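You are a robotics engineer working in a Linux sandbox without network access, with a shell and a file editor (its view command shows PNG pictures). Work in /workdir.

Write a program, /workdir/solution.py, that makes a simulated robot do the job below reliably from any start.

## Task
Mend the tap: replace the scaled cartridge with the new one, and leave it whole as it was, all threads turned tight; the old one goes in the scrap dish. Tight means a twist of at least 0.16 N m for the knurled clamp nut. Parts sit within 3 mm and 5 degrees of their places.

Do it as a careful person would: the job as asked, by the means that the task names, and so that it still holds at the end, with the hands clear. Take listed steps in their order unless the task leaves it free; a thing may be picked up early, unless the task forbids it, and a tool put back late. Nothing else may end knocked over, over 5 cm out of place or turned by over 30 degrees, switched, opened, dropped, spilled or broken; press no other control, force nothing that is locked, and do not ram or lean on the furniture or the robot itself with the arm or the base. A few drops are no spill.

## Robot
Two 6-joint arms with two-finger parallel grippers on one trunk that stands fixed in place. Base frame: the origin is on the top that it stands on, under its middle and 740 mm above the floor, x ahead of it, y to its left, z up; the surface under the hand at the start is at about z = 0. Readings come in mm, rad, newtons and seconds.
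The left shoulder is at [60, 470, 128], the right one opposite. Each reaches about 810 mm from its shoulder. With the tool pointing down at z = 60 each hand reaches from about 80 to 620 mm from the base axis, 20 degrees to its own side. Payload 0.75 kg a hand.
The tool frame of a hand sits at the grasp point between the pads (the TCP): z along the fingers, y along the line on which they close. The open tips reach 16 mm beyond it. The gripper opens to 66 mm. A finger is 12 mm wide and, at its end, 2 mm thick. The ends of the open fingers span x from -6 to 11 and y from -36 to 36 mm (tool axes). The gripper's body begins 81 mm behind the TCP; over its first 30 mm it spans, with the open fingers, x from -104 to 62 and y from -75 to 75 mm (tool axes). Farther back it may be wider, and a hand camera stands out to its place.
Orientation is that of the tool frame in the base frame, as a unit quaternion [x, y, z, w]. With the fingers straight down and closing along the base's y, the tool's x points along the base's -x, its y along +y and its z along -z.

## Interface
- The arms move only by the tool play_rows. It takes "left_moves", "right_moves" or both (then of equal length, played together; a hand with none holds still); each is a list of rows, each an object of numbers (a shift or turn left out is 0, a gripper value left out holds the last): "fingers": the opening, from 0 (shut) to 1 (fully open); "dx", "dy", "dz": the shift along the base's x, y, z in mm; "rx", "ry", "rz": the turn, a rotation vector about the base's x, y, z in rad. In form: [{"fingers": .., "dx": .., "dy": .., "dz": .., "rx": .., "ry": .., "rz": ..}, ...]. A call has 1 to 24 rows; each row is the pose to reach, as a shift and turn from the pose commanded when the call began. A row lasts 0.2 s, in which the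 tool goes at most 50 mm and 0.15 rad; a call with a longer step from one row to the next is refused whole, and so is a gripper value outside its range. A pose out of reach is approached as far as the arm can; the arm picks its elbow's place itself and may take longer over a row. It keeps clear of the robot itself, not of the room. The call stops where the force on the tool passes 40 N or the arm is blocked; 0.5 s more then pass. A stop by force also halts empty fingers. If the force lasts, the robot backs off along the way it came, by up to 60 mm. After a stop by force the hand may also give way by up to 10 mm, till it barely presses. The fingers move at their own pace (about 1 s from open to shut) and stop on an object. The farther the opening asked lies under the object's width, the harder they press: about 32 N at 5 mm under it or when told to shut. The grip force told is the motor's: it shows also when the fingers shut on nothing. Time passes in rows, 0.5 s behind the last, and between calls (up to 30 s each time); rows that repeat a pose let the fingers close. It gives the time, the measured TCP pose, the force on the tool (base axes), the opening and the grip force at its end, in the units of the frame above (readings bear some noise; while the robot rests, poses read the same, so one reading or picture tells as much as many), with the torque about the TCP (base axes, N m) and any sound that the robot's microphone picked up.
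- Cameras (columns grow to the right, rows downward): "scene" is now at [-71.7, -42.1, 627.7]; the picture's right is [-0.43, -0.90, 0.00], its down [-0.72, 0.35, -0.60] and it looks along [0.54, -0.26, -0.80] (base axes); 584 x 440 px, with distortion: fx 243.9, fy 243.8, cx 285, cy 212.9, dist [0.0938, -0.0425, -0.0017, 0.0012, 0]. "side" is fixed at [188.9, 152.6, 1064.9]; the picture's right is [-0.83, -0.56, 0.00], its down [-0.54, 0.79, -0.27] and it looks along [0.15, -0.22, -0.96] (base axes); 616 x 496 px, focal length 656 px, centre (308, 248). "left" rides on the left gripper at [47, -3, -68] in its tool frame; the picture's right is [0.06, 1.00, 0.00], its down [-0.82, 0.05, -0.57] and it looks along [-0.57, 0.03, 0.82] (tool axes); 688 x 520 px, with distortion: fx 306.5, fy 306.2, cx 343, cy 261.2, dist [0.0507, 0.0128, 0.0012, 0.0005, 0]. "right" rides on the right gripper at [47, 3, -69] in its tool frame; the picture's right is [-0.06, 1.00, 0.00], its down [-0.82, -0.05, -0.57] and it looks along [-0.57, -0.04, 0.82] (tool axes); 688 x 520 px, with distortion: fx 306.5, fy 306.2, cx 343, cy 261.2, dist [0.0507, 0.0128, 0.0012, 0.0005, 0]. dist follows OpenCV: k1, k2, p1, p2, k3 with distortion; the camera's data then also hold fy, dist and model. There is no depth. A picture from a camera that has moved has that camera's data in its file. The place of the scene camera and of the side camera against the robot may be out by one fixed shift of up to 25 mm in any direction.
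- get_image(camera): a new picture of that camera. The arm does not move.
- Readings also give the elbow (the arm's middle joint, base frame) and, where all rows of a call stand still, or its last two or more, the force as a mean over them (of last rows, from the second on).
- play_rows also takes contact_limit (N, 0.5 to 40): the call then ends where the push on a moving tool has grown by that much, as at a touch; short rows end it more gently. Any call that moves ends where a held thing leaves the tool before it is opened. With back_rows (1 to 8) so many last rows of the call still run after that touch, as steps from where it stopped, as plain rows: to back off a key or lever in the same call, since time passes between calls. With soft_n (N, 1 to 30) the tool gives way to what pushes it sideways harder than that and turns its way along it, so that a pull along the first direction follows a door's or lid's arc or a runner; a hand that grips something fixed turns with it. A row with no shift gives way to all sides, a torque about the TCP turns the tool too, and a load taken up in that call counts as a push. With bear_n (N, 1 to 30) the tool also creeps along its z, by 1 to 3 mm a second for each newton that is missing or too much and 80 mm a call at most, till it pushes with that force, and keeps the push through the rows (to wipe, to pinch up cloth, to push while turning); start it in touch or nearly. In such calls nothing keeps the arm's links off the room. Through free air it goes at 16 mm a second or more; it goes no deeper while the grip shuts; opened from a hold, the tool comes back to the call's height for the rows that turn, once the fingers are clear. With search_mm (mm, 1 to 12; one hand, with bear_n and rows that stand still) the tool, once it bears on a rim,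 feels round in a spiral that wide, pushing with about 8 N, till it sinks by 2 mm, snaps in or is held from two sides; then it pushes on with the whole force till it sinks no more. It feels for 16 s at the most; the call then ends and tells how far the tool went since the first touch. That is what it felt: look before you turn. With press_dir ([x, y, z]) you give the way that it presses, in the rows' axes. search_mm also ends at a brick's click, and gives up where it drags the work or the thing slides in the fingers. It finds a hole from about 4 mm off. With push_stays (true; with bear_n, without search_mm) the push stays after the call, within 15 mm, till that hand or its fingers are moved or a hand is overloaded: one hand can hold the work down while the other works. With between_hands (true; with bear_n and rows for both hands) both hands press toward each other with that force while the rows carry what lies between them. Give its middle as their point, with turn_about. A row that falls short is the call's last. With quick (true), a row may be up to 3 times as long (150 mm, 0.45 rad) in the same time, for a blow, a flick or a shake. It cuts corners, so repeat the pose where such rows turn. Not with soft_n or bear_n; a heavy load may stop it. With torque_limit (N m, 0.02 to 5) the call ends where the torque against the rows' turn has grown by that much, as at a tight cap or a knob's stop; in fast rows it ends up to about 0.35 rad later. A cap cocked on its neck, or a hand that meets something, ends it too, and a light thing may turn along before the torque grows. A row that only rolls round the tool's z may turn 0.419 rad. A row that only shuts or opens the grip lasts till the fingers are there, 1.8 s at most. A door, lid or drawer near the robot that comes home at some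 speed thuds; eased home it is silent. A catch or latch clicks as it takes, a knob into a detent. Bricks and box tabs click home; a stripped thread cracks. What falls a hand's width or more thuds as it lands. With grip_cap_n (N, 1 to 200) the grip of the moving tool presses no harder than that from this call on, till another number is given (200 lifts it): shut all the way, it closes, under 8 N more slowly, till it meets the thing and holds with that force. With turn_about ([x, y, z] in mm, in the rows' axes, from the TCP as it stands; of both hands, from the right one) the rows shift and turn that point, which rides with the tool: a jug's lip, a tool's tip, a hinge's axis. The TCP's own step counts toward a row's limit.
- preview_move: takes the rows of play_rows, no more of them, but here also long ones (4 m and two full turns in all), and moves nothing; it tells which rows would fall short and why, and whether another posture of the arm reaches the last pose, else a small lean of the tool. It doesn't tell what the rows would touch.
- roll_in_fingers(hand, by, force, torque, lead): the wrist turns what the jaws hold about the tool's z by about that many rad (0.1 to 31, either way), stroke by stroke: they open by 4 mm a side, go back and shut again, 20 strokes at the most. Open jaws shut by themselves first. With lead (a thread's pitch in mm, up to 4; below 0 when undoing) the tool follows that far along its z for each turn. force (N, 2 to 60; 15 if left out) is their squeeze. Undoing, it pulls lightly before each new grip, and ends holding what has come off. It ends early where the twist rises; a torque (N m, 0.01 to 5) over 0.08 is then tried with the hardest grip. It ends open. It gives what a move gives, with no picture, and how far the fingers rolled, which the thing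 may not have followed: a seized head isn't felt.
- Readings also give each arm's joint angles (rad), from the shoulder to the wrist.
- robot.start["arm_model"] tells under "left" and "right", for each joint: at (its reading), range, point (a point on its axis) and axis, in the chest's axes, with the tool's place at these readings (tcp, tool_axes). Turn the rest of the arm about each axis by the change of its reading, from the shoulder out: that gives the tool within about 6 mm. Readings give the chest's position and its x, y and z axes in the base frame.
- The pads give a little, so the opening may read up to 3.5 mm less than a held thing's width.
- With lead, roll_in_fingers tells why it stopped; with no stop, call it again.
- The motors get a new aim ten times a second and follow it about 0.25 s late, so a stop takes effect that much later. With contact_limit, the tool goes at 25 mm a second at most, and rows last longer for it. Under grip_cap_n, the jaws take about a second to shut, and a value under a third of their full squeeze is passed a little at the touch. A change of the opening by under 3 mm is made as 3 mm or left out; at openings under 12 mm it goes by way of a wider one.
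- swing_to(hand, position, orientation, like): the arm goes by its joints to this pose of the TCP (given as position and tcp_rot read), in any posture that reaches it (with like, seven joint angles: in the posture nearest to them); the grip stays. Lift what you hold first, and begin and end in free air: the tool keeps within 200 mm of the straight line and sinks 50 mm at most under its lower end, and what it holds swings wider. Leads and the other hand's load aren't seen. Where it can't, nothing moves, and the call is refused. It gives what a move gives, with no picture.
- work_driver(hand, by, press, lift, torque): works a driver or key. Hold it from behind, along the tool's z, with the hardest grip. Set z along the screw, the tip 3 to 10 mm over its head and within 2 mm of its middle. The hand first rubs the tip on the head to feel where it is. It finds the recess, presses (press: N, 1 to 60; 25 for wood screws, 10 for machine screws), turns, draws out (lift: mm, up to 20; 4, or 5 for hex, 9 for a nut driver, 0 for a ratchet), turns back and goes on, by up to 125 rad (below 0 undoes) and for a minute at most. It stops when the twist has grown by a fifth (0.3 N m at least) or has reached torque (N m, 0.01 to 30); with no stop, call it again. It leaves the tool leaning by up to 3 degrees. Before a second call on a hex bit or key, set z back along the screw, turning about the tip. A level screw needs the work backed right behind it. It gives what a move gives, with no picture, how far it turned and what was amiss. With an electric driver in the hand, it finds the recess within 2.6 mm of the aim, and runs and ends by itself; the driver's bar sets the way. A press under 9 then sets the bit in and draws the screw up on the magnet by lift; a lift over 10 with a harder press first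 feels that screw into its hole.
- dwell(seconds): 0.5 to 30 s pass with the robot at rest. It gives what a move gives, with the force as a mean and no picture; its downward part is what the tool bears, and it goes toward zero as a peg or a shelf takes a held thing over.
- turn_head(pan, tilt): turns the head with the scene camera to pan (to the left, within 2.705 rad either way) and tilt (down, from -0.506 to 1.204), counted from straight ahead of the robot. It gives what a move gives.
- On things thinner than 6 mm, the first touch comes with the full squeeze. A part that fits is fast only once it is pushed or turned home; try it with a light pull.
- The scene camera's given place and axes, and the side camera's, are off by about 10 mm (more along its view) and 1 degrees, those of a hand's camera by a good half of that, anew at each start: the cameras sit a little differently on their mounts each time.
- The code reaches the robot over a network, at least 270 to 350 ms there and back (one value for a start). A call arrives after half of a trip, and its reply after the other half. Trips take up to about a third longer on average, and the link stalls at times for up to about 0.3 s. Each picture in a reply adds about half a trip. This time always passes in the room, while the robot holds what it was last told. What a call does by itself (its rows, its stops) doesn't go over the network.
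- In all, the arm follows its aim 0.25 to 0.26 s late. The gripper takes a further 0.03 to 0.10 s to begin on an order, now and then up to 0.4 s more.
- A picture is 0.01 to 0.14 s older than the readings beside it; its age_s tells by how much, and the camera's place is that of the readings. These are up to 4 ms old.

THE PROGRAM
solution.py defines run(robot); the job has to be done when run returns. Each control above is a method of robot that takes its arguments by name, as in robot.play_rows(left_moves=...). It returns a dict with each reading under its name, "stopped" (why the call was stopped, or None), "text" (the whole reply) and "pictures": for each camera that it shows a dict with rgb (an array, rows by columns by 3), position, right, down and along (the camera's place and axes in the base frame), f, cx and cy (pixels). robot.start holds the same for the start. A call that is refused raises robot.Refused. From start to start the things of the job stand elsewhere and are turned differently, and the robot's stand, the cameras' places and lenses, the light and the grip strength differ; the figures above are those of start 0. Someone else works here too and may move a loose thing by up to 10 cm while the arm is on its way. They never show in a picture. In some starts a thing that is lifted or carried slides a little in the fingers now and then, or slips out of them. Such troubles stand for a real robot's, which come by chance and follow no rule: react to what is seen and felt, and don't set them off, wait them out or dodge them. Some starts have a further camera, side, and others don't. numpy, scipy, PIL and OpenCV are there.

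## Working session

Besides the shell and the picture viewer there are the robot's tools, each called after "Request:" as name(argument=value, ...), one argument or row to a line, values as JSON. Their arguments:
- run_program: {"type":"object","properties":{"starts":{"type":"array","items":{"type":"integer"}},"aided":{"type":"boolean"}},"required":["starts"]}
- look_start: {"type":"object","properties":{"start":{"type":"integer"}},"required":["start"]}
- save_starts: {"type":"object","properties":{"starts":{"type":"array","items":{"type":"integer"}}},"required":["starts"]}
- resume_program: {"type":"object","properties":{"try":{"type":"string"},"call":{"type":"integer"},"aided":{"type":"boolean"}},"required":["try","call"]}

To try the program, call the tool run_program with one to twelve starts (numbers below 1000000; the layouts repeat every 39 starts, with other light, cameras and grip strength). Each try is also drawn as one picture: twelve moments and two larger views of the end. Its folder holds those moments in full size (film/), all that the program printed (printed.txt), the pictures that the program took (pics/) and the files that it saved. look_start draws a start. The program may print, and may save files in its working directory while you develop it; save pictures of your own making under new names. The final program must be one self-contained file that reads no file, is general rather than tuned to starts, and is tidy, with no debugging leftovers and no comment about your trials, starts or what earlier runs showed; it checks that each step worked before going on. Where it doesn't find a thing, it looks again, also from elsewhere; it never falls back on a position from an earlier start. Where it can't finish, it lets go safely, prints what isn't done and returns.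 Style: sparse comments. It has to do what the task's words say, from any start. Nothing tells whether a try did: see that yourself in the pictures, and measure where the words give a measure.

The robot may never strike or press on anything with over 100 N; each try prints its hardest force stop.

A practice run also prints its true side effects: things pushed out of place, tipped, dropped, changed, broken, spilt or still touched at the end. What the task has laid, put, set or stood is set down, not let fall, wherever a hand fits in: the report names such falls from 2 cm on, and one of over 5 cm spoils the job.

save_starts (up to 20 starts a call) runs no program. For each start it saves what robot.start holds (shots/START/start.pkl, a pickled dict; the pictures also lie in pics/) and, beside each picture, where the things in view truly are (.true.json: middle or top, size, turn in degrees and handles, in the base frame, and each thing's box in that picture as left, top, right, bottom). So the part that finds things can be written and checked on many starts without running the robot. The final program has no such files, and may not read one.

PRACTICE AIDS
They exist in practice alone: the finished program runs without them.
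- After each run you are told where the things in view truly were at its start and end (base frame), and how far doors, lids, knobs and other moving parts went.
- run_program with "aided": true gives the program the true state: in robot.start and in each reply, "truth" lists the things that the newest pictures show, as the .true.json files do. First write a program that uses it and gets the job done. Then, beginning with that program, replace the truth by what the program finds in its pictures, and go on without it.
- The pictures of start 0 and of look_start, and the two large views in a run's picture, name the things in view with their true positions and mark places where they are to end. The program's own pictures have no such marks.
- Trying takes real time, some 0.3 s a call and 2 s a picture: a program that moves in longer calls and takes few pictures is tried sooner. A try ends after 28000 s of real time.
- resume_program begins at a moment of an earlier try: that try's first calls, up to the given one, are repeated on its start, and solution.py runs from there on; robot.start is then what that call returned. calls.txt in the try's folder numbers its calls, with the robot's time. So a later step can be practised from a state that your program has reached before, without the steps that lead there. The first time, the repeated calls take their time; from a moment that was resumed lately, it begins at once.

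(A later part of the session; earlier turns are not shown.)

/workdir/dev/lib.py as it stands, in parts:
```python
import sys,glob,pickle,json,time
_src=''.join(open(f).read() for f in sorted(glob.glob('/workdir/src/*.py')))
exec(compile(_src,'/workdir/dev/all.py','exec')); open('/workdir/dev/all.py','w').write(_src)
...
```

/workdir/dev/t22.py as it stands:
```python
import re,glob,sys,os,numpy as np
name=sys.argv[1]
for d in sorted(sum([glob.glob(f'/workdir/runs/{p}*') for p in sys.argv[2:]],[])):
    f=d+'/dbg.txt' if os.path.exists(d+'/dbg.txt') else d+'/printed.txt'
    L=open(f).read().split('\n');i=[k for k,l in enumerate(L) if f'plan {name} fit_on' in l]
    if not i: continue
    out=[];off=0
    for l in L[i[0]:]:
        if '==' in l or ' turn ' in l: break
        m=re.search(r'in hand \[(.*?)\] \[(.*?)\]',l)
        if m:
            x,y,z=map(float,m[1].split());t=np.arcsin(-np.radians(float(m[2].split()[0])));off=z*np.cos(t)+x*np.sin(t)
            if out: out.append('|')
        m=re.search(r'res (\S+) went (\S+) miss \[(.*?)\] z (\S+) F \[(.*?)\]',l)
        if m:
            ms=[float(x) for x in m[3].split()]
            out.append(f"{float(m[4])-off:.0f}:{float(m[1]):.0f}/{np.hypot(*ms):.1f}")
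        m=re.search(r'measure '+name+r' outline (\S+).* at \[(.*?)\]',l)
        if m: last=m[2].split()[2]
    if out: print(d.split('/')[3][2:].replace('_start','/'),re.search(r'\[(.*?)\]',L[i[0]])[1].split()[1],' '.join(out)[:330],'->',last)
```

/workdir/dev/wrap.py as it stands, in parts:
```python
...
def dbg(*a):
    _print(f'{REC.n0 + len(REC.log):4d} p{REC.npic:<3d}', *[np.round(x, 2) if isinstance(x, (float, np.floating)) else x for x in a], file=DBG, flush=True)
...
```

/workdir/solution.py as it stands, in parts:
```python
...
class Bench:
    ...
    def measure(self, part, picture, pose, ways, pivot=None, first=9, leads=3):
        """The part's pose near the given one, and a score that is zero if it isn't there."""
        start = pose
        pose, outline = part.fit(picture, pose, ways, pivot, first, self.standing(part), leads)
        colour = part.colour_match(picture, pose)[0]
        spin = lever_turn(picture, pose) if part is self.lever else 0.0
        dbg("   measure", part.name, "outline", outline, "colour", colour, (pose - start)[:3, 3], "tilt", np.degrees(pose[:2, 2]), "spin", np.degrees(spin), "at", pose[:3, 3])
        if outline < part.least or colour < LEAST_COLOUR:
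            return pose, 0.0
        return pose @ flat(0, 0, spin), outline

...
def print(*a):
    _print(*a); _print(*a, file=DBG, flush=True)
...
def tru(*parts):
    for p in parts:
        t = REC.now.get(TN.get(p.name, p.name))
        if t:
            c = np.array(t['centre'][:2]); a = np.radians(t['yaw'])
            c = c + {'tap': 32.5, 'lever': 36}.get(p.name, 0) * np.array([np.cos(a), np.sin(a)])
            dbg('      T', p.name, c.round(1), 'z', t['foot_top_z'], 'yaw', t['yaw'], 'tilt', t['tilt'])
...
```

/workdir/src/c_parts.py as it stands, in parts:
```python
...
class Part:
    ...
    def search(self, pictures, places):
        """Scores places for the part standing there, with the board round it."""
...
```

```bash
cd /workdir && awk '/== 9 /{f=1} /== 10 /{f=0} f' runs/033_start51/dbg.txt | grep -v -e settle -e " turn " | cut -c1-170 | sed -n 12,70p
```

```text
 307 p67     in hand [ 4.2  -0.02 31.2 ] [-0.32  0.27] width 44.1
 309 p68     look 28 32 [263.67  83.4 ] 93.48 [-0.71  0.29  0.09 -0.64 -0.11  0.28]
 309 p68     measure clamp nut outline 0.64 colour 1.0 [-0.08  0.03 -5.44] tilt [-0.2  -1.87] spin 0.0 at [279.06  97.77 173.9 ]
 309 p68     measure clamp nut outline 0.69 colour 1.0 [-0.14  0.47 -0.32] tilt [-0.04 -3.35] spin 0.0 at [278.93  98.24 173.59]
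 309 p68     measure clamp nut outline 0.69 colour 1.0 [-0.    0.04  0.04] tilt [-0.04 -3.36] spin 0.0 at [278.92  98.28 173.63]
 309 p68     in hand [ 4.58 -0.25 36.97] [-1.82  0.27] width 43.7
 314 p69     look 32 32 [263.49  83.38] 93.51 [ 0.04  0.02  0.2  -0.3   0.32 -0.16]
 314 p69     measure clamp nut outline 0.69 colour 0.96 [-0.02 -0.   -0.  ] tilt [-0.16  0.35] spin 0.0 at [262.85  83.49 127.57]
 314 p69     measure clamp nut outline 0.7 colour 0.96 [-0.   -0.15 -0.02] tilt [-0.18  0.6 ] spin 0.0 at [262.85  83.34 127.55]
 314 p69     measure clamp nut outline 0.7 colour 0.96 [ 0.01 -0.15  0.  ] tilt [-0.18  0.6 ] spin 0.0 at [262.86  83.34 127.57]
 314 p69     in hand [ 4.58 -0.27 36.97] [-1.82  0.27] width 43.7
 320 p69        drive lag 0.45 res 1.8 went 3.55 miss [-0.13  1.21] z 154.17 F [-0.8 -0.3  3.8] 43.7 
 321 p69        drive lag 4.19 res 5.14 went 0.26 miss [-0.08  1.1 ] z 153.91 F [-1.1  1.1  6.8] 43.7 
 322 p69        drive lag 10.17 res 12.49 went 1.02 miss [-0.55  2.33] z 152.89 F [ 3.1 -6.2 16.4] 43.7 
 325 p70     look 31 31 [263.6   83.38] 93.49 [ 0.12 -0.03  0.24  0.    0.42  0.07]
 325 p70     measure clamp nut outline 0.58 colour 0.98 [ 0.54 -1.26 -1.08] tilt [-0.05  0.25] spin 0.0 at [262.92  80.01 124.38]
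 325 p70     measure clamp nut outline 0.67 colour 0.99 [-0.38  3.01  1.55] tilt [ 0.21 -2.75] spin 0.0 at [262.55  83.02 125.93]
 325 p70     measure clamp nut outline 0.67 colour 0.99 [0. 0. 0.] tilt [ 0.21 -2.75] spin 0.0 at [262.55  83.02 125.93]
 325 p70     in hand [ 6.29  0.04 36.45] [-4.82  0.27] width 43.7
 329 p70        drive lag 0.85 res -0.78 went 1.15 miss [0.38 1.13] z 156.17 F [ 1.1 -3.1  2.1] 43.7 
 330 p70        drive lag 1.0 res -0.87 went 1.86 miss [0.32 0.61] z 154.31 F [ 1.5 -3.3  2.1] 43.7 
 331 p70        drive lag 2.47 res 0.22 went 0.52 miss [-0.65  0.48] z 153.79 F [ 1.  -0.1  2.4] 43.7 
 332 p70        drive lag 1.14 res -0.08 went 3.34 miss [-0.22 -1.81] z 150.46 F [ 0.8 -0.7  2.2] 43.7 
 333 p70        drive lag 1.51 res 4.18 went 1.62 miss [-0.32 -0.56] z 148.83 F [-0.1  0.7  6.1] 43.7 
 334 p70        drive lag 3.42 res 6.12 went 0.09 miss [-0.34 -0.35] z 148.74 F [0.2 0.3 8.2] 43.7 
 338 p71     look 36 36 [263.47  85.41] 93.48 [ 0.47  0.09  0.17  0.07  0.15 -0.19]
 338 p71     measure clamp nut outline 0.7 colour 0.92 [-0.01 -0.96  0.4 ] tilt [0. 0.] spin 0.0 at [263.79  84.78 112.29]
Trying again: the clamp nut isn't in its place
 338 p71  == 9 fit the clamp nut t 637 real 1084
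 340 p72     look 40 40 [263.37  85.61] 93.55 [-0.01  0.04  0.11  0.05  0.11  0.1 ]
 340 p72     measure clamp nut outline 0.65 colour 1.0 [ 0.1  -0.15  0.  ] tilt [0. 0.] spin 0.0 at [263.8   84.84 112.29]
 343 p73     look 34 34 [263.35  85.53] 93.57 [-0.33 -0.13  0.03  0.09  0.18  0.27]
 343 p73     measure clamp nut outline 0.65 colour 1.0 [-0.26  0.    0.  ] tilt [0. 0.] spin 0.0 at [263.51  84.77 112.29]
 346 p74     look 52 52 [263.53  84.05] 93.5 [-0.62 -0.1  -0.06 -0.62 -0.13  0.1 ]
 346 p74     measure clamp nut outline 0.65 colour 1.0 [ 0.44 -0.33  0.2 ] tilt [0. 0.] spin 0.0 at [264.14  82.95 112.48]
 348 p74     grip 44.1 15.9 [-0.04  0.11 -0.02]
 349 p74        drive lag 2.9 res 7.57 went 0.1 miss [-0.13  0.16] z 137.49 F [ 1.9 -1.4 10. ] 44.1 
 356 p75     look 39 39 [263.56  83.88] 93.49 [-0.33 -0.28 -0.3  -0.35 -0.22  0.12]
 356 p75     measure clamp nut outline 0.68 colour 1.0 [ 0.04  0.96 -3.54] tilt [0. 0.] spin 0.0 at [264.21  83.74 108.94]
 358 p75     grip 45.2 16.4 [-0.1  -0.06 -0.04]
 359 p75        drive lag 2.14 res 9.67 went 0.86 miss [0.09 0.26] z 133.69 F [ 2.7 -4.9 12.9] 45.2 
 366 p76     look 45 45 [263.58  83.87] 93.53 [-0.56 -0.15 -0.52 -0.77 -0.65 -0.2 ]
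 366 p76     measure clamp nut outline 0.7 colour 1.0 [-0.21  0.   -1.13] tilt [0. 0.] spin 0.0 at [264.02  83.73 107.81]
 368 p76     grip 45.2 15.9 [ 0.07  0.   -0.02]
 369 p76        drive lag 2.86 res 6.58 went 0.14 miss [0.03 0.11] z 139.69 F [ 3.5 -5.3 10.1] 45.2 
 376 p77     look 49 49 [263.6   84.03] 93.52 [-0.45 -0.   -0.26 -0.62 -0.39 -0.05]
 376 p77     measure clamp nut outline 0.69 colour 0.99 [ 0.21  0.06 -1.56] tilt [0. 0.] spin 0.0 at [264.25  83.95 106.26]
 377 p77     grip 44.1 16.1 [-0.11 -0.23 -0.01]
 378 p77        drive lag 2.85 res 7.71 went 0.15 miss [-0.05  0.1 ] z 137.88 F [ 2.9 -4.6 11. ] 44.1 
 402 p78     look 51 51 [263.55  83.98] 93.49 [-0.76  0.   -0.14 -0.96 -0.16 -0.06]
 402 p78     measure clamp nut outline 0.69 colour 1.0 [-0.1   0.   -1.21] tilt [0. 0.] spin 0.0 at [264.09  83.9  105.04]
 406 p78     grip 45.2 16.4 [0.16 0.21 0.05]
 407 p78        drive lag 2.89 res 7.68 went 0.11 miss [-0.04  0.08] z 136.48 F [ 0.  -1.1  9.9] 45.2 
 428 p79     look 37 37 [263.28  85.44] 93.4 [-0.03 -0.03 -0.1  -0.05  0.    0.08]
 428 p79     measure clamp nut outline 0.66 colour 1.0 [-0.16  0.32 -0.85] tilt [0. 0.] spin 0.0 at [263.66  85.68 104.19]
 428 p79     stem 0.73 [0.54 0.23]
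```

```bash
cd /workdir && awk '$1>=300 && $1<=345' runs/033_start46/dbg.txt | grep -v -e settle | cut -c1-170 | head -50; echo; awk '$1>=52 && $1<=68' runs/033_start43/dbg.txt | grep -v -e settle -e drive | cut -c1-150
```

```text
 300 p67     look 46 54 [346.6   34.73] 73.76 [ 0.43 -0.47  0.08 -0.12  0.23 -0.59]
 300 p67     measure clamp nut outline 0.63 colour 1.0 [0.01 0.11 0.22] tilt [ 0.02 -0.16] spin 0.0 at [240.18 316.95  87.4 ]
 300 p67     measure clamp nut outline 0.65 colour 1.0 [ 0.02  0.37 -0.09] tilt [ 0.08 -0.84] spin 0.0 at [240.19 317.32  87.3 ]
 300 p67     measure clamp nut outline 0.65 colour 1.0 [-0.04  0.48  0.05] tilt [ 0.08 -0.9 ] spin 0.0 at [240.13 317.44  87.45]
 300 p67     in hand [ 3.52  0.02 33.52] [0.09 0.02] width 45.0
 302 p68     look 46 46 [344.82  36.89] 73.72 [-0.17 -0.07  0.05  0.03  0.22  0.23]
 302 p68     measure clamp nut outline 0.62 colour 1.0 [-0.06 -0.28 -1.81] tilt [ 0.07 -0.34] spin 0.0 at [349.75  33.7  174.78]
 302 p68     measure clamp nut outline 0.63 colour 1.0 [-0.04  0.29 -0.14] tilt [ 0.11 -0.86] spin 0.0 at [349.71  33.99 174.64]
 302 p68     measure clamp nut outline 0.63 colour 1.0 [-0.02  0.29 -0.12] tilt [ 0.11 -0.9 ] spin 0.0 at [349.72  33.99 174.66]
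 302 p68     in hand [ 3.23 -0.06 35.32] [0.09 0.02] width 44.8
 306 p69     look 44 44 [344.51  37.05] 73.8 [-0.16 -0.42 -0.26  0.06 -0.03  0.1 ]
 306 p69     measure clamp nut outline 0.61 colour 1.0 [-0.06 -0.   -0.  ] tilt [-0.12  0.  ] spin 0.0 at [344.85  35.59 128.36]
 306 p69     measure clamp nut outline 0.62 colour 1.0 [ 0.01  0.37 -0.25] tilt [-0.05 -0.74] spin 0.0 at [344.87  35.96 128.11]
 306 p69     measure clamp nut outline 0.62 colour 1.0 [-0.04  0.46 -0.06] tilt [-0.05 -0.74] spin 0.0 at [344.81  36.05 128.3 ]
 306 p69     in hand [ 3.23 -0.12 35.32] [0.09 0.02] width 44.8
 308 p69        drive lag 2.59 res -5.67 went 1.41 miss [0.59 0.66] z 152.06 F [ 2.6 -4.4 -2.6] 44.8 
 309 p69        drive lag 0.29 res -4.26 went 6.3 miss [ 0.57 -0.39] z 145.76 F [ 10.4 -15.6   1.6] 45.0 
 310 p69        drive lag 2.98 res -4.28 went 1.31 miss [0.83 0.45] z 144.46 F [  6.4 -11.5   0.4] 44.8 
 311 p69        drive lag 6.87 res -0.38 went 0.11 miss [0.86 0.51] z 144.35 F [  9.7 -13.9   5.1] 44.8 
 312 p69        drive lag 13.73 res 3.4 went 0.14 miss [0.8  0.48] z 144.2 F [  8.5 -14.6   8.9] 44.8 
 313 p69        drive lag 20.7 res 6.78 went 0.03 miss [0.82 0.36] z 144.17 F [  9.2 -13.5  12.2] 44.8 
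 317 p70     look 47 47 [344.61  37.34] 73.79 [-0.27 -0.19 -0.06  0.04  0.07  0.29]
 317 p70     measure clamp nut outline 0.63 colour 1.0 [ 0.15  0.34 -0.46] tilt [0. 0.] spin 0.0 at [344.06  36.96 108.34]
 317 p70     measure clamp nut outline 0.63 colour 1.0 [-0.06  0.04  0.  ] tilt [0. 0.] spin 0.0 at [343.99  37.01 108.6 ]
 317 p70     stem 0.48 [-1.26  0.77]
 317 p70     resync [  0.3  -21.53   0.88   0.95  -9.58   0.42]
 320 p71     look 46 46 [344.6   37.23] 73.73 [-0.38 -0.18  0.05  0.12  0.23  0.51]
 320 p71     measure clamp nut outline 0.61 colour 1.0 [-0.1   0.35  0.  ] tilt [0. 0.] spin 0.0 at [343.89  37.25 108.6 ]
 322 p72     look 42 42 [344.4   37.27] 73.84 [-0.4  -0.    0.23  0.03  0.38  0.34]
 322 p72     measure clamp nut outline 0.6 colour 1.0 [ 0.03 -0.14  0.  ] tilt [0. 0.] spin 0.0 at [343.71  37.15 108.6 ]
 325 p73     look 59 59 [344.54  36.17] 73.84 [ 0.15 -0.13  0.11  0.49  0.24 -0.05]
 325 p73     measure clamp nut outline 0.68 colour 0.93 [-0.04 -0.06  0.6 ] tilt [0. 0.] spin 0.0 at [343.81  35.98 109.2 ]
 329 p73     grip 44.1 15.7 [ 0.11 -0.27  0.01]
 330 p73        drive lag 2.9 res -2.27 went 0.1 miss [ 0.05 -0.12] z 139.17 F [  8.  -12.4   2.7] 44.1 
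 331 p73     turn -0.94 [-0.17 -0.2   0.1 ] [-0.4 -2.2 -0.7] 44.1 [339.64  35.34 138.83]
 332 p73     turn 0.92 [-0.16 -0.49  0.08] [  7.  -16.4   3.7] 44.1 [336.    33.26 138.42]
 333 p73     turn 2.79 [-0.11 -0.23  0.09] [-2.5  0.3  0.2] 44.1 [335.09  36.54 138.21]
 337 p74     look 8 54 [343.25  35.87] 74.03 [-0.19 -0.08 -0.05 -0.05  0.03 -0.23]
 337 p74     search 53 53 [337.3   35.27] 70.27 [-0.15 -0.16 -0.1   0.01  0.02 -0.2 ]
 337 p74     measure clamp nut outline 0.66 colour 0.92 [ 0.12 -0.06 -1.42] tilt [0. 0.] spin 0.0 at [336.69  35.08 107.79]
 342 p74     grip 45.2 16.0 [-0.31 -0.22  0.05]
 343 p74        drive lag 2.27 res 9.04 went 0.73 miss [-0.68  0.26] z 138.08 F [ 4.2 -5.4 12.5] 45.2 
 344 p74     turn -0.93 [-0.13  0.12  0.08] [-3.5  5.1  2.4] 45.2 [336.38  35.7  137.19]
 345 p74     turn 0.94 [0.35 0.29 0.  ] [ 3.2 -4.2  7.7] 45.2 [336.95  35.74 136.18]

  56 p21     down at [339.8  163.31   7.73]
  60 p22     look 17 42 [249.2  -15.83] 92.84 [ 0.57  0.45  0.66  0.27  0.48 -0.21]
  60 p22     search 39 43 [253.29 -15.91] 92.82 [ 0.69  0.42  0.58  0.33  0.39 -0.27]
  60 p22     measure lever outline 0.55 colour 1.0 [-1.05 -0.48  0.  ] tilt [0. 0.] spin -0.23 at [338.76 162.83   8.  ]
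  60 p22  == 2 take off the shroud t 137 real 203
  60 p22   plan shroud park right [66.94  0.  ] [ 392.82 -117.97    8.  ]
  64 p23     look 16 56 [253.33 -16.55] 92.89 [-0.27  0.4   0.03 -0.05 -0.25  0.03]
  64 p23     search 48 54 [248.77 -16.87] 92.96 [-0.31  0.32  0.05 -0.03 -0.14  0.02]
  64 p23     measure shroud outline 0.62 colour 1.0 [-0.06  0.47  0.  ] tilt [0. 0.] spin 0.0 at [248.72 -16.41  98.  ]
  68 p24     look 38 44 [248.76 -16.89] 92.93 [-0.14  0.26  0.    0.07 -0.11 -0.07]
  68 p24     measure shroud outline 0.6 colour 1.0 [0.14 0.   0.  ] tilt [0. 0.] spin 0.0 at [248.84 -16.42  98.  ]
```

```bash
cd /workdir && grep -n -e "Trying" -e "==" -e Stopped -e " plan " runs/027_start111/dbg.txt | cut -c1-130 | sed -n 1,60p; for f in runs/0{27,29,30,33}*/dbg.txt; do awk '/== 7 /{f=1} f' $f | grep -e "find old" -e "find dish" | head -2; done; grep -h "Trying" runs/0{23,25,27,29,30,33}*/dbg.txt | cut -c1-70 | sort | uniq -c | sort -rn
```

```text
1:   0 p0   == 0 find the things t 0 real 0
39:  38 p17  == 1 take off the lever t 88 real 124
40:  38 p17   plan lever park right [-34.6   0. ] [225.47 -96.42   8.  ]
73:  60 p22  == 2 take off the shroud t 133 real 197
74:  60 p22   plan shroud park right [-79.61   0.  ] [ 421.8  -274.78    8.  ]
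109:  84 p27  == 3 take off the limiter ring t 175 real 264
110:  84 p27   plan limiter ring park right [70.5  4. ] [223.8  83.8   8. ]
143: 107 p32  == 4 take off the clamp nut t 218 real 328
186: 153 p38   plan clamp nut park right [40.46  0.  ] [ 375.64 -169.78    8.  ]
201:Trying again: the right arm stopped: stopped in row 5 (right hand): the held thing left the tool; the commanded pose is now th
202: 167 p40  == 4 take off the clamp nut t 330 real 508
251: 212 p47   plan clamp nut park right [40.45  0.  ] [ 375.7  -169.68    8.  ]
284: 234 p52  == 5 take off the thrust collar t 451 real 708
285: 234 p52   plan thrust collar park left [-60.11  16.  ] [358.39 160.25   8.  ]
320: 260 p57  == 6 put the old cartridge in the scrap dish t 500 real 779
321: 260 p57   plan old cartridge scrap right [55.4  0. ] [ 270. -227.   12.]
362: 290 p62  == 7 fit the new cartridge t 554 real 876
363: 290 p62   plan new cartridge fit_on right [38.84  0.  ] [356.3  -42.31  98.  ]
409: 323 p67  == 8 fit the thrust collar t 607 real 963
410: 323 p67   plan thrust collar fit_on left [-60.92  16.  ] [355.64 -45.17 134.  ]
461: 357 p73  == 9 fit the clamp nut t 668 real 1070
462: 357 p73   plan clamp nut fit_on right [28.56  0.  ] [356.25 -43.36 104.  ]
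487:Trying again: the right arm was held back
490:Trying again: the right arm stopped: stopped in row 9 (right hand): the arm was blocked; the commanded pose is now the measure
493:Trying again: the right arm stopped: stopped in row 6 (right hand): the force on the tool passed its limit at 40 N (the readin
496:Trying again: the right arm stopped: stopped in row 7 (right hand): the force on the tool passed its limit at 40 N (the readin
499:Trying again: the right arm stopped: stopped in row 7 (right hand): the arm was blocked; the commanded pose is now the measure
510:Trying again: the clamp nut isn't where it should be
511: 397 p78  == 9 fit the clamp nut t 743 real 1239
583: 407 p83   plan clamp nut fit_on right [52.69  0.  ] [356.43 -43.06 104.  ]
586:Trying again: the clamp nut isn't where it should be
587: 409 p84  == 9 fit the clamp nut t 774 real 1276
659: 419 p89   plan clamp nut fit_on right [52.64  0.  ] [356.33 -42.99 104.  ]
662:Trying again: the clamp nut isn't where it should be
663: 421 p90  == 9 fit the clamp nut t 805 real 1312
731: 431 p95   plan clamp nut fit_on right [52.69  0.  ] [356.43 -42.81 104.  ]
734:Trying again: the clamp nut isn't where it should be
735: 433 p96  == 9 fit the clamp nut t 835 real 1351
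807: 443 p101  plan clamp nut fit_on right [52.61  0.  ] [356.11 -42.59 104.  ]
810:Trying again: the clamp nut isn't where it should be
811:Stopped: it failed too often
     11 Trying again: row 1 steps farther than a row can; nothing moved
     10 Trying again: the lever won't go on
      6 Trying again: the right arm stopped: stopped in row 2 (right hand): th
      5 Trying again: the clamp nut isn't where it should be
      4 Trying again: the right arm stopped: stopped in row 3 (right hand): th
      3 Trying again: the limiter ring isn't where it should be
      2 Trying again: the right arm stopped: stopped in row 7 (right hand): th
      2 Trying again: the right arm stopped: stopped in row 6 (right hand): th
      2 Trying again: the place for the old cartridge is taken
      2 Trying again: the old cartridge has been moved
      2 Trying again: the clamp nut isn't in its place
      1 Trying again: the thrust collar isn't where it should be
      1 Trying again: the thrust collar has slid in the fingers
      1 Trying again: the shroud isn't where it should be
      1 Trying again: the right arm was held back
      1 Trying again: the right arm stopped: stopped in row 9 (right hand): th
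      1 Trying again: the right arm stopped: stopped in row 5 (right hand): th
      1 Trying again: the place for the thrust collar is taken
      1 Trying again: the place for the shroud is taken
      1 Trying again: the place for the limiter ring is taken
      1 Trying again: the old cartridge won't come off
      1 Trying again: the lever won't come off
      1 Trying again: the lever isn't in its place
      1 Trying again: the fingers missed the thrust collar
```

```bash
cd /workdir && python3 dev/t22.py "new cartridge" 027 030 033 | sed 's#/[0-9]\.[0-9]##g' | cut -c1-200; python3 dev/t22.py "shroud" 030 033 | sed 's#/[0-9]\.[0-9]##g' | cut -c1-200;  python3 dev/t22.py "lever" 033 | sed 's#/[0-9]\.[0-9]##g' | cut -c1-200; for f in runs/0{30,33}*/dbg.txt; do echo $f $(awk '/== 11 /{f=1} /== 12 /{f=0} f' $f | grep -c snap) $(awk '/== 12 /{f=1} f' $f | grep -c snap); done
```

```text
7/103 4. 119:-3 118:-2 114:-1 112:3 112:2 111:8 111:7 107:9 107:11 105:14 103:12 101:15 98:15 97:18 -> 98.
7/111 0. 119:-3 116:-4 113:-1 112:2 112:5 111:10 110:10 106:15 105:16 104:18 101:17 98:18 98:20 -> 98.
7/112 0. 117:1 112:3 112:7 110:13 108:11 107:14 106:18 105:19 101:18 99:19 97:22 -> 98.
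7/47 0. 116:1 112:2 112:10 108:12 107:13 107:17 106:14 104:19 103:21 100:20 97:23 -> 98.
7/62 0. 117:-1 115:2 112:8 112:7 108:10 107:11 105:15 102:15 99:16 97:20 -> 98.
0/122 12. 115:-4 113:-5 112:-2 112:-4 112:4 108:1 108:-2 106:8 105:5 100:9 100:9 97:11 97:12 97:21 -> 98.
0/127 0. 116:1 112:-1 110:6 110:8 107:9 105:11 102:12 99:13 97:17 97:18 -> 98.
0/137 0. 116:2 113:3 110:8 110:8 107:11 106:11 99:10 97:14 97:16 -> 98.
0/145 8. 116:-2 112:-2 112:-0 112:4 112:2 112:7 109:11 108:10 107:16 107:16 106:18 103:16 101:18 98:22 -> 98.
0/150 0. 117:-2 113:-5 111:-0 111:2 111:5 111:9 107:10 106:15 105:16 102:16 98:16 97:19 -> 98.
0/151 0. 118:0 115:1 111:7 109:7 109:8 105:10 103:13 101:13 97:13 96:19 -> 98.
3/159 16. 120:2 113:-1 113:5 111:9 110:7 107:13 107:11 105:16 105:16 103:15 99:18 98:22 -> 98.
3/189 0. 120:-1 112:-2 112:2 109:3 109:4 107:8 105:8 103:10 99:9 98:10 98:19 -> 98.
3/43 0. 117:-3 116:-2 112:4 111:10 110:12 108:12 106:17 104:15 102:18 97:17 97:25 -> 98.
3/46 16. 120:-3 112:-2 112:-0 112:3 110:3 110:4 109:4 104:8 102:5 99:10 -> 98.
3/48 0. 117:2 114:1 112:6 112:6 107:10 107:11 103:14 101:13 97:15 97:18 -> 98.
3/50 0. 117:1 114:2 110:5 107:6 103:6 99:6 97:8 97:5 97:16 -> 98.
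3/51 16. 116:-4 112:-4 112:-2 112:-1 112:4 111:7 109:8 109:11 106:10 103:14 100:14 98:16 98:18 98:15 98:21 -> 98.
3/52 12. 114:-2 113:1 112:4 110:-5 109:4 107:7 106:5 105:11 99:10 98:13 98:18 -> 98.
0/122 8. 145:-2 138:-3 130:-3 124:-3 114:-3 108:-3 100:-3 99:11 99:14 99:13 98:20 -> 98.
0/127 0. 147:-3 139:0 132:2 125:2 121:0 113:2 106:2 103:2 100:2 99:10 99:15 98:14 -> 98.
0/137 0. 148:-3 138:-3 131:-2 122:-3 113:-4 104:-1 100:7 100:8 99:15 99:13 96:17 -> 98.
0/145 12. 148:-2 140:-4 132:-3 123:-3 115:-4 110:-3 103:-3 100:-3 100:0 100:12 100:13 98:18 -> 98.
0/151 0. 148:-2 142:-2 140:-2 133:2 126:1 119:1 111:2 102:2 99:11 99:12 98:17 -> 98.
3/159 4. 146:-2 138:-2 130:-4 121:-3 113:-3 105:-4 101:-2 101:-2 100:3 100:3 100:9 100:12 99:16 -> 98.
3/189 12. 146:-3 138:-4 133:-2 130:-3 126:-2 120:-2 113:0 106:2 104:1 100:1 100:7 99:13 99:15 99:15 98:16 -> 98.
3/43 0. 147:-3 141:-2 137:-1 133:-2 125:-3 117:-4 107:-4 100:2 100:9 99:11 99:17 97:18 94:19 130:-2 130:-0 130:3 129:10 129:10 129:19 128:18 -> 98.
3/46 0. 148:-2 137:-2 129:-3 121:-3 115:-3 108:-4 99:-3 99:2 99:5 99:7 99:14 98:16 -> 98.
3/48 0. 146:-4 137:-3 130:-3 121:-4 113:-0 105:2 100:4 100:4 100:12 98:18 -> 98.
3/50 0. 149:-1 139:-2 131:-3 123:-3 115:-3 108:-3 101:1 100:10 100:12 99:17 -> 98.
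3/51 0. 145:-3 139:2 131:1 123:2 115:1 108:1 100:4 99:15 99:14 97:19 -> 98.
3/52 0. 146:-3 145:2 142:0 140:1 139:1 128:-1 126:-0 123:-0 119:0 113:-0 111:2 106:1 102:-1 100:14 99:16 99:15 99:17 98:18 -> 98.
3/159 4. 172:-3 168:-3 165:-1 162:-0 162:1 162:-0 162:2 162:10 183:-1 182:-4 182:4 182:9 182:11 181:17 181:14 -> 160.
3/189 0. 171:-2 167:-3 162:-3 161:-1 161:1 161:4 161:9 181:-1 181:1 181:4 180:9 181:6 179:17 -> 160.
3/43 0. 170:-3 165:-4 161:-2 161:-0 161:5 184:-2 182:-1 183:1 183:6 182:10 182:13 181:17 -> 160.
3/46 0. 177:-2 171:-3 167:-2 162:-3 162:1 161:5 180:-2 180:-3 179:5 179:8 179:10 178:14 -> 160.
3/48 0. 170:-2 169:-2 162:-3 162:1 162:5 187:-2 183:-1 183:2 183:7 183:12 182:15 -> 160.
3/50 0. 173:-2 169:-3 164:-3 162:-1 161:-1 161:5 184:-2 183:-1 183:3 183:7 182:11 182:15 181:13 -> 160.
3/51 0. 171:-4 168:0 165:0 162:2 161:9 184:-3 183:-3 181:3 181:3 181:13 180:17 180:20 -> 160.
3/52 0. 170:-4 165:-4 162:-4 162:0 161:5 181:-1 181:-1 181:5 181:9 181:12 180:17 180:16 -> 160.
runs/030_start122/dbg.txt 1 1
runs/030_start127/dbg.txt 1 1
runs/030_start137/dbg.txt 1 1
runs/030_start145/dbg.txt 1 1
runs/030_start150/dbg.txt 0 0
runs/030_start151/dbg.txt 1 1
runs/033_start159/dbg.txt 1 1
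runs/033_start189/dbg.txt 1 1
runs/033_start43/dbg.txt 1 1
runs/033_start46/dbg.txt 1 1
runs/033_start48/dbg.txt 1 1
runs/033_start50/dbg.txt 1 1
runs/033_start51/dbg.txt 1 1
runs/033_start52/dbg.txt 1 1
```

```bash
cd /workdir && cp -r src src_bak33 && cat > dev/final.py <<'E'
import glob,re,ast
s=''.join(open(f).read() for f in sorted(glob.glob('/workdir/src/*.py')))
s=re.sub(r' +if stopped:\n +dbg\(.*\n','',s)
s=re.sub(r'(?m)^ *(dbg|tru)\(.*\n','',s)
s=s.replace('        start = pose\n','')
ast.parse(s); assert 'dbg' not in s and 'tru(' not in s
open('/workdir/solution.py','w').write(s)
L=s.split('\n');print(len(L),'lines; longest',max(map(len,L)),'over 120:',sum(len(l)>120 for l in L),'docstrings',s.count('"""')//2,'comments',sum(l.strip().startswith('#') for l in L))
T=ast.parse(s)
names=re.findall(r'\w+',s)
from collections import Counter
C=Counter(names)
defs=[n.name for n in ast.walk(T) if isinstance(n,(ast.FunctionDef,ast.ClassDef))]+[n.id for n in ast.walk(T) if isinstance(n,ast.Name) and isinstance(n.ctx,ast.Store)]+[n.attr for n in ast.walk(T) if isinstance(n,ast.Attribute) and isinstance(n.ctx,ast.Store)]
print('unused',sorted({d for d in defs if C[d]<2}))
for f in ast.walk(T):
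    if isinstance(f,ast.FunctionDef):
        st={n.id for n in ast.walk(f) if isinstance(n,ast.Name) and isinstance(n.ctx,ast.Store)}|{a.arg for a in f.args.args}
        ld={n.id for n in ast.walk(f) if isinstance(n,ast.Name) and isinstance(n.ctx,ast.Load)}
        u=st-ld-{'_','self'}
        if u: print(f.name,u)
E
python3 dev/final.py; python3 -m pyflakes solution.py 2>&1 | head; awk 'length>125{print FNR": "$0}' solution.py
```

```text
1726 lines; longest 134 over 120: 19 docstrings 99 comments 8
unused ['run', 'squeeze']
python3.13: No module named pyflakes
109:     STIR = 0.016 * np.array([(0, 0, 0, a, b, 0) for a, b in ((1, 1), (-1, 1), (-1, 0), (-1, -1), (1, -1), (1, 0), (0, 0), (0, 0))])
564:             for i, first, last, out in ((2, 0.7, 0.95, (1, 0, 0)), (3, 0.2, 0.8, (0, -side, 0)), (4, 0.08, 0.55, (0, -side, 0))):
739:             uv = picture.project(apply(poses, on_side if lying(poses).any() else circle(radius, z * upright(poses).all(), 12)))
827:     limb = [wrist + (tool[..., :3, 3] - wrist) * t for t in (0.2, 0.45)] + [wrist + (elbow - wrist) * t for t in np.linspace(0, 1, 8)]
1256:             yaw, tilt, cost = self.ways_to_grip(part, heading(source[:3, 3] - arm.shoulder), steep or not (part.on_tap or onto_tap))
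1264:                 good = self.workable(arm, part, targets[j], onto_tap, targets[j] @ np.linalg.inv(source) @ grasps[ways[i]], room)
1292:         return poses.reshape(-1, 4, 4), np.ravel(costs[:, None] + np.r_[40 * np.abs(wrap(ALL_ROUND)), np.full(len(yaws), 1e3)])
1564:             arm.settle(frame(self.survey.tap[:3, 3] + (nut.seat + nut.tip + 2) * UP - axes @ NUT_GRIP, axes), NUT_GRIP, across, 4.0)
```

```bash
cd /workdir && cat > /tmp/a.py <<'E'
import re,glob,numpy as np
R={}
for f in [f for a in ('023_start67','025','027','029','030','033') for f in sorted(glob.glob(f'/workdir/runs/{a}*/dbg.txt'))]:
    if '027_start111' in f or '030_start150' in f: continue
    best={}
    for l in open(f):
        m=re.search(r' p(\d+) +measure (.*?) outline (\S+) colour (\S+)',l)
        if m:
            k=(int(m[1]),m[2]);v=(float(m[3]),float(m[4]))
            best[k]=max(best.get(k,(0,0)),v)
    for (p,n),v in best.items(): R.setdefault(n,[]).append((*v,f.split('/')[3][2:].replace('_start','/')+f'p{p}'))
for n,v in R.items():
    print(n,len(v));print('   outline',[(a,b,c) for a,b,c in sorted(v)[:7]]);print('   colour',[(b,c) for a,b,c in sorted(v,key=lambda t:t[1])[:7]])
E
python3 /tmp/a.py
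```

```text
lever 241
   outline [(0.47, 1.0, '0/127p103'), (0.47, 1.0, '0/137p22'), (0.48, 1.0, '7/62p92'), (0.49, 1.0, '3/159p22'), (0.49, 1.0, '3/46p22'), (0.5, 1.0, '3/46p91'), (0.5, 1.0, '3/67p99')]
   colour [(0.93, '7/62p20'), (0.94, '7/47p18'), (0.95, '7/62p21'), (0.97, '7/62p97'), (0.97, '9/111p96'), (0.97, '3/189p90'), (0.98, '3/67p18')]
shroud 240
   outline [(0.16, 1.0, '7/62p83'), (0.16, 1.0, '7/62p84'), (0.43, 1.0, '7/103p27'), (0.43, 1.0, '7/103p83'), (0.44, 1.0, '3/159p27'), (0.44, 1.0, '3/67p27'), (0.45, 1.0, '0/145p27')]
   colour [(0.96, '9/111p26'), (0.98, '0/145p99'), (0.98, '0/145p100'), (0.99, '3/67p96'), (0.99, '7/62p25'), (0.99, '7/62p89'), (0.99, '9/111p24')]
limiter ring 230
   outline [(0.09, 0.0, '7/47p90'), (0.38, 0.21, '0/145p89'), (0.51, 0.81, '3/159p88'), (0.51, 0.85, '3/159p28'), (0.52, 0.82, '3/67p29'), (0.53, 0.79, '7/103p82'), (0.53, 0.8, '3/46p29')]
   colour [(0.0, '7/47p90'), (0.21, '0/145p89'), (0.61, '0/145p95'), (0.62, '0/145p94'), (0.71, '0/145p93'), (0.75, '0/145p92'), (0.76, '3/46p84')]
clamp nut 518
   outline [(0.37, 1.0, '5/44p77'), (0.53, 1.0, '5/78p75'), (0.56, 1.0, '3/67p42'), (0.57, 1.0, '3/67p39'), (0.57, 1.0, '3/67p77'), (0.57, 1.0, '9/111p41'), (0.58, 1.0, '3/67p33')]
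   colour [(0.86, '3/51p66'), (0.88, '0/151p35'), (0.88, '3/51p39'), (0.89, '5/44p73'), (0.89, '5/44p75'), (0.89, '5/44p76'), (0.89, '7/62p38')]
thrust collar 240
   outline [(0.42, 0.96, '5/59p62'), (0.52, 0.71, '0/122p48'), (0.52, 1.0, '0/137p61'), (0.53, 0.76, '3/67p45'), (0.53, 0.88, '3/159p46'), (0.53, 0.97, '7/62p61'), (0.53, 1.0, '0/122p65')]
   colour [(0.69, '5/44p45'), (0.69, '9/111p45'), (0.69, '3/46p45'), (0.7, '3/189p45'), (0.71, '0/122p48'), (0.75, '7/112p45'), (0.75, '3/50p45')]
old cartridge 149
   outline [(0.47, 0.9, '3/67p50'), (0.47, 0.94, '3/48p50'), (0.47, 0.99, '3/50p50'), (0.48, 0.97, '0/145p50'), (0.49, 0.97, '7/47p50'), (0.49, 1.0, '7/103p50'), (0.5, 0.95, '0/145p55')]
   colour [(0.74, '7/62p53'), (0.83, '3/67p49'), (0.83, '3/48p58'), (0.83, '3/52p52'), (0.84, '3/46p53'), (0.84, '3/52p53'), (0.87, '3/51p53')]
new cartridge 139
   outline [(0.49, 0.72, '5/44p55'), (0.5, 0.66, '7/103p55'), (0.51, 0.71, '3/51p55'), (0.51, 0.72, '3/52p55'), (0.52, 0.63, '3/159p62'), (0.52, 0.72, '0/145p60'), (0.52, 0.75, '3/46p55')]
   colour [(0.56, '7/103p56'), (0.57, '0/145p61'), (0.58, '5/44p57'), (0.6, '0/127p67'), (0.6, '3/43p56'), (0.6, '3/52p56'), (0.61, '7/103p57')]
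```

```bash
cd /workdir && awk 'length>120{print FNR": "$0}' solution.py; grep -n "squeeze" src/*.py dev/wrap.py | cut -c1-140
```

```text
109:     STIR = 0.016 * np.array([(0, 0, 0, a, b, 0) for a, b in ((1, 1), (-1, 1), (-1, 0), (-1, -1), (1, -1), (1, 0), (0, 0), (0, 0))])
190:         by_shoulder = np.cross(wrist - self.shoulder, self.force) @ np.cross(out, UP) / ((tool[:3, 3] - self.shoulder) @ out)
200:         return np.clip((self.joints(self.command, self.reading[5]) - self.reading - self.sag) / self.band(self.q), -1, 1)
233:         commands = list(np.linspace(self.joints(self.command, commands[0][5]), commands[0], rows + 2)[1:-1]) + list(commands)
379:         board = some[(level > 45) & (greenness(some) > 0.11 * level) & (np.abs(some[:, 2] / (some[:, 1] + 1) - 0.78) < 0.22)]
564:             for i, first, last, out in ((2, 0.7, 0.95, (1, 0, 0)), (3, 0.2, 0.8, (0, -side, 0)), (4, 0.08, 0.55, (0, -side, 0))):
603:                 shown &= in_sight(apply(picture.camera @ np.linalg.inv(cameras[thing]), points), picture, blockers(), 1.5)
731:             found.append((moved, scores[i]) if done else self.fit(picture, moved, finer, pivot + move[:3], 5, others, 1))
739:             uv = picture.project(apply(poses, on_side if lying(poses).any() else circle(radius, z * upright(poses).all(), 12)))
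773:     return Part(name, [(15, 0, 36), (10, 36, 51), (5, 51, 74)], [(15, 0), (15, 36), (10, 36), (10, 51), (5, 51), (5, 74)],
821:     return apply(in_hand, np.vstack([circle(part.radius, 0, 8), [(0, 0, 0), part.height * UP], np.reshape(handle, (-1, 3))]))
827:     limb = [wrist + (tool[..., :3, 3] - wrist) * t for t in (0.2, 0.45)] + [wrist + (elbow - wrist) * t for t in np.linspace(0, 1, 8)]
917:         return self.survey.tap @ flat(*(guide[:2, 3] + guide[:2, 2] * (min(height, part.entry) - guide[2, 3])), 0, height)
1256:             yaw, tilt, cost = self.ways_to_grip(part, heading(source[:3, 3] - arm.shoulder), steep or not (part.on_tap or onto_tap))
1264:                 good = self.workable(arm, part, targets[j], onto_tap, targets[j] @ np.linalg.inv(source) @ grasps[ways[i]], room)
1292:         return poses.reshape(-1, 4, 4), np.ravel(costs[:, None] + np.r_[40 * np.abs(wrap(ALL_ROUND)), np.full(len(yaws), 1e3)])
1299:         useful = np.any([self.workable(arm, part, spots, False, grasps, 13.5) for arm in self.arms] + [upright(spots)], 0)
1564:             arm.settle(frame(self.survey.tap[:3, 3] + (nut.seat + nut.tip + 2) * UP - axes @ NUT_GRIP, axes), NUT_GRIP, across, 4.0)
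1683:             spot = spots[np.argmin(costs + 0.3 * norm(spots[:, :3, 3] - pose[:3, 3]) + 1e4 * ~self.can_stand(spots, 10.0))]
src/a_base.py:181:        self.squeeze = reply[self.side + "_finger_force"]
src/f_job.py:143:        dbg("   grip", arm.width, arm.squeeze)
src/f_job.py:385:        dbg("   grip", arm.width, arm.squeeze, arm.moment)
```

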